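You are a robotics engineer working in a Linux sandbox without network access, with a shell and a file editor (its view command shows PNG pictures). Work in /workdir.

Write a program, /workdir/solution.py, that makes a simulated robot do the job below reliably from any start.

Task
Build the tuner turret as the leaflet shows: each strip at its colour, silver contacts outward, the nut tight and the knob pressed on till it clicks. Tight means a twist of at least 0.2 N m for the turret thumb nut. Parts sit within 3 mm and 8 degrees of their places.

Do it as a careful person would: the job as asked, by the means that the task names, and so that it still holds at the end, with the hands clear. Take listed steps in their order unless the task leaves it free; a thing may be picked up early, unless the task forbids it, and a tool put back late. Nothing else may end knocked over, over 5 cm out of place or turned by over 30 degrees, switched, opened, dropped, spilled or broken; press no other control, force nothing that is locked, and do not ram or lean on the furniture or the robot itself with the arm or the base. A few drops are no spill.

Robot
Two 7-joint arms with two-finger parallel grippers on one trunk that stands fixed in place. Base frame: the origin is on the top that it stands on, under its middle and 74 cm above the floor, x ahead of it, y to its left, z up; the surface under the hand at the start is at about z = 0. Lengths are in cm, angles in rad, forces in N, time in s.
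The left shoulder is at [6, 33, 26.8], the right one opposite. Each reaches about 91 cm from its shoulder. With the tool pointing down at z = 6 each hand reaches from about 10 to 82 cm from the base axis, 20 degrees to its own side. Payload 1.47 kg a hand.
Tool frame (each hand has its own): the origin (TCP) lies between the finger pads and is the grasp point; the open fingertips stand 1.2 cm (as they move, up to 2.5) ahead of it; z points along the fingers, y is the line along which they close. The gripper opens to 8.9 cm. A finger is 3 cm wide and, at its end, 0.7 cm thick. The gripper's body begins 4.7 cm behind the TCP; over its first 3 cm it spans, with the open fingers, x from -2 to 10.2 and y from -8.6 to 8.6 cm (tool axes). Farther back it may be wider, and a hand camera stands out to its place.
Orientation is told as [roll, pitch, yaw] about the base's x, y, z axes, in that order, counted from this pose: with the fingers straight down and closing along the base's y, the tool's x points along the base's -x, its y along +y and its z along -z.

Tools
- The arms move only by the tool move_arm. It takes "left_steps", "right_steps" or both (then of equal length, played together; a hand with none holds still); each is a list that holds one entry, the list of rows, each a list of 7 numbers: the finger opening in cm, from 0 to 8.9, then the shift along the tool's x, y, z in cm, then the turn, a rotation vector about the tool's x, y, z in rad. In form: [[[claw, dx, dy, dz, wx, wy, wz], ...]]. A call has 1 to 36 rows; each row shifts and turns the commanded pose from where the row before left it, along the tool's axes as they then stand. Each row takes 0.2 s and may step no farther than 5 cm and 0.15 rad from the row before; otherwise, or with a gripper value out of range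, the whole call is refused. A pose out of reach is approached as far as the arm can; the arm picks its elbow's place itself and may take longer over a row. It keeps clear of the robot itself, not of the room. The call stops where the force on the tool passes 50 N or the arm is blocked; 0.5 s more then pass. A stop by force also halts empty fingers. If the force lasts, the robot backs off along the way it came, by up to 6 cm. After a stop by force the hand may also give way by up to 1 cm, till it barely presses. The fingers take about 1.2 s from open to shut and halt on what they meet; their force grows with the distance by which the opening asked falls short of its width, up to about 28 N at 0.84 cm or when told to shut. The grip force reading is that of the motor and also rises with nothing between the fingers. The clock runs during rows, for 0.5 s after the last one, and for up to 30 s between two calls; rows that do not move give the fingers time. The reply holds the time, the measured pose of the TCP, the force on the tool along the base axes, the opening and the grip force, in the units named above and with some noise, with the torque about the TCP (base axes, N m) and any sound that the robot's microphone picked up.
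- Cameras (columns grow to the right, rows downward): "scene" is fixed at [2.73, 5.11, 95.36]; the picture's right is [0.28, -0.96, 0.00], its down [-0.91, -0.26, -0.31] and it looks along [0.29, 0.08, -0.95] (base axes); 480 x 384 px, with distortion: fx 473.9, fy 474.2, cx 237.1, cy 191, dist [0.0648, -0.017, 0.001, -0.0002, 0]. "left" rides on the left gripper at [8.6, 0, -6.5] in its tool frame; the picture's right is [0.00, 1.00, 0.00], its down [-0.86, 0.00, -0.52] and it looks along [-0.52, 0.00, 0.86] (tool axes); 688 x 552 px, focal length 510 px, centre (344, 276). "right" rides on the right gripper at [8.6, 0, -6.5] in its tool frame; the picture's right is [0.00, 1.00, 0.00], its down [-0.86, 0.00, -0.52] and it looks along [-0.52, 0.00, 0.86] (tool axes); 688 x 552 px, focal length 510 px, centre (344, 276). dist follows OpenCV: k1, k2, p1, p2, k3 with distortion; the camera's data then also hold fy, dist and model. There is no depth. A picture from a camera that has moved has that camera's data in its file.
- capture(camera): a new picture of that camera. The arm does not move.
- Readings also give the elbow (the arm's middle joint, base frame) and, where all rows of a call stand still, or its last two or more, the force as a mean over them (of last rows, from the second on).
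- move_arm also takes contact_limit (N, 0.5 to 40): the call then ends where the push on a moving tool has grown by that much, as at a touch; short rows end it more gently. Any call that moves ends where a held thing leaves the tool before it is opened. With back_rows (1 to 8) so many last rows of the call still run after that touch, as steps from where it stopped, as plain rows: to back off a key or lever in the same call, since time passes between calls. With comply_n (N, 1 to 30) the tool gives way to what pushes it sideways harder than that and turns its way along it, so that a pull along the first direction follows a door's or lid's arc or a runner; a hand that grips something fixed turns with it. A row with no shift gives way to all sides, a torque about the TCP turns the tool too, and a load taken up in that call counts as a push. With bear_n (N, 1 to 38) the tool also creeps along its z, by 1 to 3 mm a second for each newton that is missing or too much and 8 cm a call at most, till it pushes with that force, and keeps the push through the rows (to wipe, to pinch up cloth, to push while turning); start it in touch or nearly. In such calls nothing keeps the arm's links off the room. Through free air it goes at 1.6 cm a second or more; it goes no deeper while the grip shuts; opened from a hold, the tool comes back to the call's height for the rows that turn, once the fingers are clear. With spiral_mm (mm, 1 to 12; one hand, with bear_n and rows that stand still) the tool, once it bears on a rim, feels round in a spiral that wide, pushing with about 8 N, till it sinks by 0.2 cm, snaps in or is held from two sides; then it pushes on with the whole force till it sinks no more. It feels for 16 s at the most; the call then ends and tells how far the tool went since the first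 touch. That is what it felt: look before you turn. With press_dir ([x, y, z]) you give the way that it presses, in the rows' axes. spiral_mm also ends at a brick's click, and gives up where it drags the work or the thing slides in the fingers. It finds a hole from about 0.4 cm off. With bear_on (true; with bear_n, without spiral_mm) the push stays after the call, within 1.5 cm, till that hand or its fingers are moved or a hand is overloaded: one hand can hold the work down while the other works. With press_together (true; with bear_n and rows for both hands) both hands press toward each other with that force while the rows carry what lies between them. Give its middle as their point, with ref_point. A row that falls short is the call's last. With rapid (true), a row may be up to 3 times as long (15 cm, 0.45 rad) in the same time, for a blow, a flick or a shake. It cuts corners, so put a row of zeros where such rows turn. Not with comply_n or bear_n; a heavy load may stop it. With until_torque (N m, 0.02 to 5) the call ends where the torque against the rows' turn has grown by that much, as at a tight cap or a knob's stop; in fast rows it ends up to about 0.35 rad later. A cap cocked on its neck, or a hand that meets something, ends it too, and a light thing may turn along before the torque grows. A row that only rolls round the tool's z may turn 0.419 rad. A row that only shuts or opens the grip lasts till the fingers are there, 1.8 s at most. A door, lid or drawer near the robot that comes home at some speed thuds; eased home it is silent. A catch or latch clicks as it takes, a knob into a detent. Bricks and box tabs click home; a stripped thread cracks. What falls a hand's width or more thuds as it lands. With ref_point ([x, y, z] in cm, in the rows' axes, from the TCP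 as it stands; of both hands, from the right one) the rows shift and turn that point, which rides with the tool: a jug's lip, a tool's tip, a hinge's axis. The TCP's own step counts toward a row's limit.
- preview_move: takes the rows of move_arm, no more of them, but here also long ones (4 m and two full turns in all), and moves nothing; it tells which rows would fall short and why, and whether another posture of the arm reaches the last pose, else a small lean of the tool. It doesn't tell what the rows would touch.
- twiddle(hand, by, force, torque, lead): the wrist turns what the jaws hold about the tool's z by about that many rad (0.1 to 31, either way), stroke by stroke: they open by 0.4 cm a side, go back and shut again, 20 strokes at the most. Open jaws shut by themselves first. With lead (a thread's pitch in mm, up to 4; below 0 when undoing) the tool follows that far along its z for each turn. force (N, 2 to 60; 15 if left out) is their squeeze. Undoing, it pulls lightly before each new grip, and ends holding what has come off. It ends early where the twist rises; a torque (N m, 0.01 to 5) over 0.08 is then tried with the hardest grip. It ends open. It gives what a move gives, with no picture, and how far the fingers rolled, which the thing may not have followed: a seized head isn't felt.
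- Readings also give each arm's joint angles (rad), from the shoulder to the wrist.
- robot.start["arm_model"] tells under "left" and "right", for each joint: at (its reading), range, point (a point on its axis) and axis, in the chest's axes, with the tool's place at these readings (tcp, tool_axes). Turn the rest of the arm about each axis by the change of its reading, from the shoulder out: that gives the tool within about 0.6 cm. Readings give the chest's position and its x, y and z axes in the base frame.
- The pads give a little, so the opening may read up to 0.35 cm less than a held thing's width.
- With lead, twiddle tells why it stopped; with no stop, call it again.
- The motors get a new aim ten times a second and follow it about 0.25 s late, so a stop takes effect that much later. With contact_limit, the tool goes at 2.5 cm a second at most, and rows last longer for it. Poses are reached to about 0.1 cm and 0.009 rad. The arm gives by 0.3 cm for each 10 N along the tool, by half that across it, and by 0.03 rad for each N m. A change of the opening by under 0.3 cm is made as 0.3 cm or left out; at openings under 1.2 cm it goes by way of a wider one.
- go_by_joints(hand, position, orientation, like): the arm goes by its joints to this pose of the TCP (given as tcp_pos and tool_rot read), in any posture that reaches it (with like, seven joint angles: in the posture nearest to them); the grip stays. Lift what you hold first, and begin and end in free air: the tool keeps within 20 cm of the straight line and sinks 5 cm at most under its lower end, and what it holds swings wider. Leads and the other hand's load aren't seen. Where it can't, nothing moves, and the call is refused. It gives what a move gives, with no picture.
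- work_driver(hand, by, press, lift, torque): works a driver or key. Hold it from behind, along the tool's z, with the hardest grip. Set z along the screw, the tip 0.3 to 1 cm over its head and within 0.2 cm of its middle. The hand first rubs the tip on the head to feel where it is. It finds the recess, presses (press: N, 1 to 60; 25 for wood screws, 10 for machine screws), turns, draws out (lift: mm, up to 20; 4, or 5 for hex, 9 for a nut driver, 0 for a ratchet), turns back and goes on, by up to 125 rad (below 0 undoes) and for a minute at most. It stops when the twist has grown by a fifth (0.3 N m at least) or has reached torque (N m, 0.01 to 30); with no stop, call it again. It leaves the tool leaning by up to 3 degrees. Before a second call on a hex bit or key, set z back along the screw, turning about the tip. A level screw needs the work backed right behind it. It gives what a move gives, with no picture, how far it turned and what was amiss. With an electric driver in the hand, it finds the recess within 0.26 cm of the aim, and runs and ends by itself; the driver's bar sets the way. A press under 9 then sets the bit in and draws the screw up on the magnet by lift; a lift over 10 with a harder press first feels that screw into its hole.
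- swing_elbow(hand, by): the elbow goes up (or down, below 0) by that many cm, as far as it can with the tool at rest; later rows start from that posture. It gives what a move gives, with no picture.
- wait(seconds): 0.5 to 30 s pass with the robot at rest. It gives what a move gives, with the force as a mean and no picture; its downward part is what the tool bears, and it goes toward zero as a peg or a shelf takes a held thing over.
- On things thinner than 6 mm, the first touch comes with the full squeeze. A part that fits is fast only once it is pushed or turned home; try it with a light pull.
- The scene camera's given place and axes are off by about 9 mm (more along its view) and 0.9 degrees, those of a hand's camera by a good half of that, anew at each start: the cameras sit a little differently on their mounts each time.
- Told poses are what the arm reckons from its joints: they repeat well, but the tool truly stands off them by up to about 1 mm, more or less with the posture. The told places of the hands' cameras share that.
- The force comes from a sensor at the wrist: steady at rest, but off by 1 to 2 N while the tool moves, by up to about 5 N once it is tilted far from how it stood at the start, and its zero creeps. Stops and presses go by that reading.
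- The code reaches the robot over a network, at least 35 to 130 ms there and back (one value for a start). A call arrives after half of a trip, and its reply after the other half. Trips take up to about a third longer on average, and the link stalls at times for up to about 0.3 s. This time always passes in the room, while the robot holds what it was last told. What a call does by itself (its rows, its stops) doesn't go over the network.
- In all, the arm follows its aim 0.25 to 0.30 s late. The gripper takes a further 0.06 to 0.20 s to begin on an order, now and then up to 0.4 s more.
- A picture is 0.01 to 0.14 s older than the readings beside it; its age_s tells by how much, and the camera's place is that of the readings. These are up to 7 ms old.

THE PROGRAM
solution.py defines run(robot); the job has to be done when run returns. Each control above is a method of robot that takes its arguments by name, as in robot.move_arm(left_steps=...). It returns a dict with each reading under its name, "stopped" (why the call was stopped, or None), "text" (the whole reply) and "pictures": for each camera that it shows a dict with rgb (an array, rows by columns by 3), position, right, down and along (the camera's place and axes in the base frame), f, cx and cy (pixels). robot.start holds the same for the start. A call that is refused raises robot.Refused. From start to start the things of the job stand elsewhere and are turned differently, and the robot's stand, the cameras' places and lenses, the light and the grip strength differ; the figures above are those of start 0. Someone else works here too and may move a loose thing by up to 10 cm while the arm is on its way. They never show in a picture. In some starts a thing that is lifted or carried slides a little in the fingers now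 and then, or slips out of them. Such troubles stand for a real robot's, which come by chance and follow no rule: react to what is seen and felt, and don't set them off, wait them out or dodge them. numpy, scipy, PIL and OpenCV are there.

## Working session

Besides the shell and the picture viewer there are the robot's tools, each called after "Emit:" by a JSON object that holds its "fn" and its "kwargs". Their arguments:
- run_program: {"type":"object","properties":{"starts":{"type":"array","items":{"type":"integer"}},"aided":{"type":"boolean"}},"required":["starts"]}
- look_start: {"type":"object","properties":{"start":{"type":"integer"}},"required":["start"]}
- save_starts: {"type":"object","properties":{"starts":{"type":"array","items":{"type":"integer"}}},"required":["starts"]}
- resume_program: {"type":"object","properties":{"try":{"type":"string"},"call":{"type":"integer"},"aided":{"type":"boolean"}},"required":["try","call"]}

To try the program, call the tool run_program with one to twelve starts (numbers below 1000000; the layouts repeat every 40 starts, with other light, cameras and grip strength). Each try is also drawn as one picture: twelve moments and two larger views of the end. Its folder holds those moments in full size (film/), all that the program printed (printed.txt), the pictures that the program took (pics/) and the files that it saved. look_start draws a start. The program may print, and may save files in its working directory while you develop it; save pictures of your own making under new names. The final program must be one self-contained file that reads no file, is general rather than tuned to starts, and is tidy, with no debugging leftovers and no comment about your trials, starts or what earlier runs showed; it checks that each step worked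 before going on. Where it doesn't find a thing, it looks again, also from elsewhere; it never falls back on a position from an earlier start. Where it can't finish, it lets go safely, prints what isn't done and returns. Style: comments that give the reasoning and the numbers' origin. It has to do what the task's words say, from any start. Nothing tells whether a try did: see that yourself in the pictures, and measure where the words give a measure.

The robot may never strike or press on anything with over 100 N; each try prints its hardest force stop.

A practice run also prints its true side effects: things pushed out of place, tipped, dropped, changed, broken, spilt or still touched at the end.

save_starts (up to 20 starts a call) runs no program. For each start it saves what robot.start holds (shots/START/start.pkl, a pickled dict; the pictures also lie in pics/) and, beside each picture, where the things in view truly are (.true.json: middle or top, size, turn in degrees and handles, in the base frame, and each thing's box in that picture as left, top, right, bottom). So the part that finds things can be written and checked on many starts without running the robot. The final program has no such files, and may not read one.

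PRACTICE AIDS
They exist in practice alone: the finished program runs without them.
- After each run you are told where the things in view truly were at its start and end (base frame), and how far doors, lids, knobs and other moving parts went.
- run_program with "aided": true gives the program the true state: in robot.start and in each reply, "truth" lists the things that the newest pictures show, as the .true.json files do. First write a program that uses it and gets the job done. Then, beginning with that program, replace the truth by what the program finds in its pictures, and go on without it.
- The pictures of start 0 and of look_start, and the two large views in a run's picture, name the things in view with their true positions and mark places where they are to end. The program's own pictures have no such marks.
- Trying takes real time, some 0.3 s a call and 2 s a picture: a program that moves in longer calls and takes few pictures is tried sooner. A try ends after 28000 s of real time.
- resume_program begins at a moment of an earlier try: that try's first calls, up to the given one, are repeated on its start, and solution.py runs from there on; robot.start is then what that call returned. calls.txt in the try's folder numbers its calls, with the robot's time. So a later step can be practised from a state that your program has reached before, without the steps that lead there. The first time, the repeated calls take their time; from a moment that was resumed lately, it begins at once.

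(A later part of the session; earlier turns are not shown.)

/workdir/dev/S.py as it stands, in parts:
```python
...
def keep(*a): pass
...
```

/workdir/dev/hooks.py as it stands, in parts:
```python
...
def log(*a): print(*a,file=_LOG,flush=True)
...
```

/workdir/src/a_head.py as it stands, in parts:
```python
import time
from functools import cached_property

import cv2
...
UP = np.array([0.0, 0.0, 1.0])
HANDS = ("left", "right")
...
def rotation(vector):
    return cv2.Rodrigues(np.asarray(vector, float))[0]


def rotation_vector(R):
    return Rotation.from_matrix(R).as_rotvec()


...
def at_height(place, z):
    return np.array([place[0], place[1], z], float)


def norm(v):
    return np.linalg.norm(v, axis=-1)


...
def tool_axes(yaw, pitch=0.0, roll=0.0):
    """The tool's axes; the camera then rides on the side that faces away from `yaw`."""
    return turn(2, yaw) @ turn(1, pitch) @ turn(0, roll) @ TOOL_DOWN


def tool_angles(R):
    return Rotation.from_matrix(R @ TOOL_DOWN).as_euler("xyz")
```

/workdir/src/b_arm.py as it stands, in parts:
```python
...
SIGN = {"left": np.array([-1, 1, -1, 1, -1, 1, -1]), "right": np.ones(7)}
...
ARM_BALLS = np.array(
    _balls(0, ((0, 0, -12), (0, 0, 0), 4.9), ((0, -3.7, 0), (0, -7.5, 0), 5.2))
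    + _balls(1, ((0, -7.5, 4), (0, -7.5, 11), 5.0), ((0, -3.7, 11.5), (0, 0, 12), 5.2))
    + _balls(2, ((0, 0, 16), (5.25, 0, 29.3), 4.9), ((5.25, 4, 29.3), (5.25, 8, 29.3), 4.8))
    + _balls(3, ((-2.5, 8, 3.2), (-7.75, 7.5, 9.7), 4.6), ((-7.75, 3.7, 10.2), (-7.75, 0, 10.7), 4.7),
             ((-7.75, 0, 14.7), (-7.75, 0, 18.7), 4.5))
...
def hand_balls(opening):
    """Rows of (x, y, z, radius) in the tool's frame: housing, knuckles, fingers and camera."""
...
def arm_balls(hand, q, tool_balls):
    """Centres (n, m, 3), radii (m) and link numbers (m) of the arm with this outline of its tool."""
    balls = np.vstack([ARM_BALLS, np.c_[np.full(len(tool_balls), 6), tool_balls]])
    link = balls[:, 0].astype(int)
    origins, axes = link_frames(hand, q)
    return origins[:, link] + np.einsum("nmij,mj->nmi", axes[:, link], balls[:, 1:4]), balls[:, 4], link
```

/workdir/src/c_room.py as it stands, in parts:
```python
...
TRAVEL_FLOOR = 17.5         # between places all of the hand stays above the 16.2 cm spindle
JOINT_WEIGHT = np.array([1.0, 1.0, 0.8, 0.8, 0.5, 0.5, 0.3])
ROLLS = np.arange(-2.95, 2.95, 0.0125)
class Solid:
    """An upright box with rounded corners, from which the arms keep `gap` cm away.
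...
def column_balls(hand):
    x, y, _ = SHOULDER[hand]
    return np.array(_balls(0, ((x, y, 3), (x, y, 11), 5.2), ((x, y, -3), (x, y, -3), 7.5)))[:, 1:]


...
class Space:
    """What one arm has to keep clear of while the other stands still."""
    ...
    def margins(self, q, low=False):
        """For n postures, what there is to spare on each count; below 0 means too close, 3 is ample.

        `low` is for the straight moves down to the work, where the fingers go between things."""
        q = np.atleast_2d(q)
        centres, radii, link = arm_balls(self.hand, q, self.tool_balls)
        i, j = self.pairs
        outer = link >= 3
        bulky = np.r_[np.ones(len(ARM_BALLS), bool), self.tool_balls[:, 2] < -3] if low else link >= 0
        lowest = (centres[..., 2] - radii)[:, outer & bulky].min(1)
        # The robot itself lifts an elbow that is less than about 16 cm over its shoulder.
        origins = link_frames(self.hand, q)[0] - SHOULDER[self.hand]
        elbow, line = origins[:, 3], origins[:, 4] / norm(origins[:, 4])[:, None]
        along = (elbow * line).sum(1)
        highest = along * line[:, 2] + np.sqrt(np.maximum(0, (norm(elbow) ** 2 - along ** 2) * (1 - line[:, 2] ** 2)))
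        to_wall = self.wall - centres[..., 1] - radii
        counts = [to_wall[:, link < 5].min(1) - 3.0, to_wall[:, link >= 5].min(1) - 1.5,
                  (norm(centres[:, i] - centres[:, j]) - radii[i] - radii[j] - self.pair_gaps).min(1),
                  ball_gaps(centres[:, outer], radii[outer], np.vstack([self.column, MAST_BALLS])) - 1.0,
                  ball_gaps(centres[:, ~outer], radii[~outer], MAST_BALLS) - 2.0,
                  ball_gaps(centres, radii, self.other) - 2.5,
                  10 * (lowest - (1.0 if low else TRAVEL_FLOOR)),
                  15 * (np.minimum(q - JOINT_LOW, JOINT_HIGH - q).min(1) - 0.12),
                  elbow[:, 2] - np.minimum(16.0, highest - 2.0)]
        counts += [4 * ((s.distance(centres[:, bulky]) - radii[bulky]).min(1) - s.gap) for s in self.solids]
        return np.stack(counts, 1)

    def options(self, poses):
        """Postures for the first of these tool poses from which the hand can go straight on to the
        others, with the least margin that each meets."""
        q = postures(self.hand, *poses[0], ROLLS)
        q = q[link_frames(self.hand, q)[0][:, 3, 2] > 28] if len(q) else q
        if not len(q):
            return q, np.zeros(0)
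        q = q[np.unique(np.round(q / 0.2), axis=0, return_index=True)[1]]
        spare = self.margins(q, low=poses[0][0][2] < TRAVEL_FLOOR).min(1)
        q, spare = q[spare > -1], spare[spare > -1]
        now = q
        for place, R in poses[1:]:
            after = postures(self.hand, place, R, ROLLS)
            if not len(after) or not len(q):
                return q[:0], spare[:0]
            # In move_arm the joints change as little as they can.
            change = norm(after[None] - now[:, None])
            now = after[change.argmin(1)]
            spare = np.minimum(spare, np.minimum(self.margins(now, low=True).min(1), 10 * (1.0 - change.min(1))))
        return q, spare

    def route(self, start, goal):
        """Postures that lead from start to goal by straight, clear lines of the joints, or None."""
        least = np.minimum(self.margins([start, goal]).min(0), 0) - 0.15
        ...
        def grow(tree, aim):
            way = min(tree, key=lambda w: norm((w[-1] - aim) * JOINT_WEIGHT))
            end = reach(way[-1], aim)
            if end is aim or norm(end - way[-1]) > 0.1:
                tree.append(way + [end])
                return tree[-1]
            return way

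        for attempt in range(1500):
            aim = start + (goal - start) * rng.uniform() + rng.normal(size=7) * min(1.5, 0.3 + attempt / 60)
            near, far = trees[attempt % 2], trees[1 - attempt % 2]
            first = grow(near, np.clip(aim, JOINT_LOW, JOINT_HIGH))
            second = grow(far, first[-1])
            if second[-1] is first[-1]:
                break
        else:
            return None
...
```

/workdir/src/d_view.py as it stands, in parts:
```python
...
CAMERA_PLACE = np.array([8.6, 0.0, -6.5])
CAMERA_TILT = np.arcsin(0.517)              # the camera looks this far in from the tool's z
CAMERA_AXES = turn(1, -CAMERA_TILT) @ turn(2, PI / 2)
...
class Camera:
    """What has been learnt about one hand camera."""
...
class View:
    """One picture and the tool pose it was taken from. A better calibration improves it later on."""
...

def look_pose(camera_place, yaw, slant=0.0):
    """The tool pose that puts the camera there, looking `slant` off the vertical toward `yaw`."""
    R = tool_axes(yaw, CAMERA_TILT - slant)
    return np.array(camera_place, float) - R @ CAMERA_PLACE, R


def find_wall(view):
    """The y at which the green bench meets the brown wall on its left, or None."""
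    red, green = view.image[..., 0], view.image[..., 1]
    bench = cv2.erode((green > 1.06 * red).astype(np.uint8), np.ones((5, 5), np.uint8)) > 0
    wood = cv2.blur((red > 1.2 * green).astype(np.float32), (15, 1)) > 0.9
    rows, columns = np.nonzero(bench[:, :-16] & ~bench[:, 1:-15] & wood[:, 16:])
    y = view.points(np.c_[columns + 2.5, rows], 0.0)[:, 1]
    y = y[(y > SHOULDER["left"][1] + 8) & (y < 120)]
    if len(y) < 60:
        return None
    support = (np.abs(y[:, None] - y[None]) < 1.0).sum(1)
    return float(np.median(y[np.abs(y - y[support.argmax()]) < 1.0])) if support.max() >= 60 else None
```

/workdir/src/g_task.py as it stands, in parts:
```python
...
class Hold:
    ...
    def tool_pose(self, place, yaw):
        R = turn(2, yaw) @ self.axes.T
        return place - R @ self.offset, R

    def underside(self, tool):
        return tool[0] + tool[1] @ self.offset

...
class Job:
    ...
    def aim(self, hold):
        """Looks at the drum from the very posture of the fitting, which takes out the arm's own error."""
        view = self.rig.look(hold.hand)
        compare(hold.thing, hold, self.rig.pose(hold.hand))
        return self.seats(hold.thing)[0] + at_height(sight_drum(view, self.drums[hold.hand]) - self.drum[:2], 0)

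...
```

```bash
cd /workdir && python - <<'E'
import re
p='src/c_room.py'; s=open(p).read()
s=s.replace('''JOINT_WEIGHT = np.array''','''# The back wall stands 66 cm or more ahead, and no work lies farther than 50 cm; nor any to the
# right of the right arm's elbow.
FARTHEST, RIGHTMOST = 61.0, -80.0
JOINT_WEIGHT = np.array''')
s=s.replace('''        to_wall = self.wall - centres[..., 1] - radii
        counts = [to_wall[:, link < 5].min(1) - 3.0, to_wall[:, link >= 5].min(1) - 1.5,
''','''        to_wall = self.wall - centres[..., 1] - radii
        counts = [to_wall[:, link < 5].min(1) - 3.0, to_wall[:, link >= 5].min(1) - 1.5,
                  (np.minimum(FARTHEST - centres[..., 0], centres[..., 1] - RIGHTMOST) - radii).min(1),
''')
s=s.replace('''        bulky = np.r_[np.ones(len(ARM_BALLS), bool), self.tool_balls[:, 2] < -3] if low else link >= 0
        lowest = (centres[..., 2] - radii)[:, outer & bulky].min(1)
''','''        bulky = outer & np.r_[np.ones(len(ARM_BALLS), bool), self.tool_balls[:, 2] < -3] if low else outer
        lowest = (centres[..., 2] - radii)[:, bulky].min(1)
''')
s=s.replace('''    def options(self, poses):
        """Postures for the first of these tool poses from which the hand can go straight on to the
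        others, with the least margin that each meets."""''','''    def options(self, poses, roll=0.0):
        """Postures for the first of these tool poses from which the hand can go straight on to the
        others and there turn its last joint by `roll`, with the least margin that each meets."""''')
s=s.replace('''10 * (1.0 - change.min(1))))
        return q, spare
''','''10 * (1.0 - change.min(1))))
        for angle in np.arange(roll, 0, -0.4) if len(q) else ():
            spare = np.minimum(spare, self.margins(now + angle * np.eye(7)[6], low=True).min(1))
        return q, spare
''')
s=s.replace("for attempt in range(1500):","for attempt in range(800):")
open(p,'w').write(s)

p='src/d_view.py'; s=open(p).read()
a=s.index('def look_pose'); b=s.index('def find_wall')
s=s[:a]+'''def look_pose(target, distance, yaw, slant=0.0, spin=0.0):
    """The tool pose in which the camera looks at `target`, `slant` off the vertical toward `yaw`.

    `spin` turns the hand about the line of sight."""
    R = tool_axes(yaw, CAMERA_TILT - slant) @ rotation(spin * CAMERA_AXES[:, 2])
    return target - R @ (distance * CAMERA_AXES[:, 2] + CAMERA_PLACE), R


'''+s[b:]
open(p,'w').write(s)

p='src/a_head.py'; s=open(p).read()
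s=s.replace("import time\nfrom functools import cached_property\n","from collections import namedtuple\nfrom functools import cached_property\nfrom itertools import chain\n")
open(p,'w').write(s)
E
cat > src/f_rig.py <<'E'
# ---------------------------------------------------------------------------------------------
# The robot, with its commanded poses and what is known of the room.
# ---------------------------------------------------------------------------------------------

# An idle arm stands tall with its hand high in front; the left one leans away from the wall.
PARKING = {"left": np.array([-1.57, 0.25, 1.4, 0.7, 0.0, 1.3, 0.0]),
           "right": np.array([-0.1, -0.4, 0.0, 1.3, 0.0, 1.8, 0.0])}
STILL = [0.0] * 6
AWKWARD = 4.0               # the cost of a tight posture or of turning the wrist over; plain moves cost 1 to 3

# A posture in which an arm may arrive at a pose; `choice` tells the caller which of its wishes that is.
Stop = namedtuple("Stop", "cost hand posture pose choice")


class Trouble(Exception):
    """A step didn't work out."""


class Setback(Trouble):
    """A step failed in a way that a new look and a new try may mend."""


def other_hand(hand):
    return HANDS[1 - HANDS.index(hand)]


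def toil(start, goal):
    """The cost of going from one posture to others. Turning the wrist over swings the hand wide."""
    return norm((goal - start) * JOINT_WEIGHT) + AWKWARD * (goal[..., 5] * start[5] < 0)


class Rig:
    def __init__(self, robot):
        self.robot, self.now = robot, robot.start
        self.aim = {hand: self.pose(hand) for hand in HANDS}
        self.claw = {hand: min(8.9, self.opening(hand)) for hand in HANDS}
        self.holds = {}                     # what each hand carries
        self.lens = {hand: Camera() for hand in HANDS}
        self.parked = set()
        self.wall = None
        # Until the leaflet is found, all the room in which it may stand counts as taken.
        self.solids = {"leaflet": Solid((75, 0), LEAFLET_TOP, half=(38, 150), lean=0.4, gap=1.0)}

    def pose(self, hand):
        roll, pitch, yaw = self.now[hand + "_tool_rot"]
        return np.array(self.now[hand + "_tcp_pos"], float), tool_axes(yaw, pitch, roll)

    def joints(self, hand):
        return np.array(self.now[hand + "_joint angles"]) * SIGN[hand]

    def opening(self, hand):
        return self.now[hand + "_opening"]

    def call(self, control, **arguments):
        """Works one of the robot's controls, and notices when a held thing is gone."""
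        self.now = getattr(self.robot, control)(**arguments)
        for hand, hold in list(self.holds.items()):
            if self.opening(hand) < hold.thing.width - 0.5:
                del self.holds[hand]
                self.aim[hand] = self.pose(hand)
                hold.thing.place = at_height(hold.underside(self.pose(hand)), 0)
                raise Setback(f"the {hold.thing.name} slipped out of the fingers")
        return self.now

    def view(self, hand, picture):
        return View(picture, self.pose(hand)[0], self.lens[hand], self.opening(hand))

    def look(self, hand):
        """A picture, taken once the arm has settled so that the pose read belongs to it."""
        self.call("wait", seconds=0.5)
        reply = self.robot.capture(camera=hand)
        keep(self, hand, reply)
        return self.view(hand, reply["pictures"][hand])

    # ----- Straight moves -----

    def rows(self, hand, rows, **options):
        """Plays rows and keeps track of the commanded pose, from which the next rows count."""
        self.parked.discard(hand)
        self.claw[hand] = rows[-1][0]
        reply = self.call("move_arm", **{hand + "_steps": [[[float(v) for v in row] for row in rows]]}, **options)
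        place, R = self.aim[hand]
        for row in rows:
            place, R = place + R @ row[1:4], R @ rotation(row[4:])
        self.aim[hand] = place, R
        if reply["stopped"] or "bear_n" in options or norm(self.pose(hand)[0] - place) > 0.5:
            self.aim[hand] = self.pose(hand)
        return reply

    def glide(self, hand, place, R=None, claw=None, step=3.0, swing=0.12, **options):
        """Moves the tool along a straight line, in rows of `step` cm and `swing` rad at most."""
        start, axes = self.aim[hand]
        shift = np.asarray(place, float) - start
        spin = np.zeros(3) if R is None else rotation_vector(axes.T @ R)
        count = int(np.clip(np.ceil(max(norm(shift) / step, norm(spin) / swing)), 1, 36))
        claw = self.claw[hand] if claw is None else claw
        return self.rows(hand, [[claw, *((axes @ rotation(spin * k / count)).T @ shift / count), *(spin / count)]
                                for k in range(count)], **options)

    def rise(self, hand):
        """Takes the hand straight up to where it and its load may travel."""
        place, R = self.aim[hand]
        balls = self.tool_balls(hand)
        lift = TRAVEL_FLOOR + 0.6 - (place[2] + balls[:, :3] @ R[2] - balls[:, 3]).min()
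        if lift > 2.5:
            self.glide(hand, place + 2 * UP, step=1.0)      # gently while it is between other things
        if lift > 0.3:
            self.glide(hand, place + lift * UP)

    def grip(self, hand, claw):
        self.rows(hand, [[claw, *STILL]])
        return self.opening(hand)

    # ----- Ways through free air -----

    def tool_balls(self, hand):
        balls = hand_balls(min(8.9, self.opening(hand)))
        return np.vstack([balls, self.holds[hand].balls()]) if hand in self.holds else balls

    def space(self, hand, claw=None, planning=False):
        """What this arm has to keep clear of; for `planning` the other arm counts as parked."""
        other = other_hand(hand)
        centres, radii, _ = arm_balls(other, PARKING[other] if planning else self.joints(other), self.tool_balls(other))
        return Space(hand, self.tool_balls(hand) if claw is None else hand_balls(claw),
                     np.vstack([np.c_[centres[0], radii], column_balls(other)]), self.wall, list(self.solids.values()))

    def stops(self, hands, choices, claw=None, cost=0.0, roll=0.0):
        """All postures that serve one of the choices; the less room they leave, the more they cost.

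        Each choice is a list of tool poses: where to arrive, then where to go on to in straight lines."""
        found = []
        for hand in hands:
            space = self.space(hand, claw, planning=True)
            found += [Stop(cost + 0.4 * max(0, 3 - spare) + AWKWARD * (spare < 0.7), hand, q, poses[0], choice)
                      for choice, poses in choices.items() for q, spare in zip(*space.options(poses, roll)) if spare >= 0]
        return found

    def travel(self, tiers, claw=None):
        """Takes a hand to the best stop that it can get to, and returns that stop or None.

        `tiers` yields lists of stops; a later one is only worked out if nothing good came before."""
        def effort(stop):
            share = 1.0 if stop.hand in self.holds else 0.6
            return stop.cost + share * toil(self.joints(stop.hand), stop.posture) + (other_hand(stop.hand) not in self.parked)

        stops, tries = [], 10
        for tier in chain(tiers, [None]):
            stops += tier or []
            while stops and tries:
                stop = min(stops, key=effort)
                if tier is not None and stop.cost >= AWKWARD:
                    break
                self.park(other_hand(stop.hand))
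                if claw is not None and abs(claw - self.claw[stop.hand]) > 0.01:
                    self.grip(stop.hand, claw)
                log("travel", stop.hand, round(stop.cost, 1), round(effort(stop), 1), stop.posture)
                start = self.joints(stop.hand)
                if self.go(stop.hand, stop.posture, stop.pose):
                    return stop
                tries -= 1
                if self.now["stopped"] or norm(self.joints(stop.hand) - start) < 0.05:
                    stops = [s for s in stops if s.hand != stop.hand or norm(s.posture - stop.posture) > 0.5]
        return None

    def park(self, hand):
        for attempt in range(6):
            if hand in self.parked:
                return
            goal = np.r_[PARKING[hand][:6], np.clip(self.joints(hand)[6], -2.5, 2.5) * (1 - attempt / 5)]
            if self.go(hand, goal, tool_pose(hand, goal)):
                self.parked.add(hand)
        if hand not in self.parked:
            raise Trouble(f"the {hand} arm can't get out of the way")

    def go(self, hand, goal, goal_pose):
        """Goes to a posture, in legs so short that the robot keeps to the planned way."""
        way = self.space(hand).route(self.joints(hand), goal)
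        if way is None:
            log("no route")
            return False
        self.parked.discard(hand)
        legs = [q for a, b in zip(way, way[1:])
                for q in np.linspace(a, b, int(np.abs((b - a) * JOINT_WEIGHT).max() / 0.7) + 2)[1:]]
        for q in legs:
            if not self.leg(hand, q, goal_pose if q is legs[-1] else tool_pose(hand, q)):
                return False
        return True

    def leg(self, hand, q, pose):
        try:
            reply = self.call("go_by_joints", hand=hand, position=pose[0].tolist(),
                              orientation=tool_angles(pose[1]).tolist(), like=(q * SIGN[hand]).tolist())
        except self.robot.Refused as refusal:
            log("refused", hand, self.joints(hand), q, refusal)
            return False
        self.aim[hand] = self.pose(hand) if reply["stopped"] else pose
        log("leg", hand, "off", np.abs(self.joints(hand) - q).max().round(2), pose[0], self.space(hand).margins(self.joints(hand))[0].min().round(1))
        if reply["stopped"] and hand in self.holds:
            self.grip(hand, 0.0)            # shows whether the load is still there
        return not reply["stopped"] and np.abs(self.joints(hand) - q).max() < 0.25
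E
```

```text
(no output)
```

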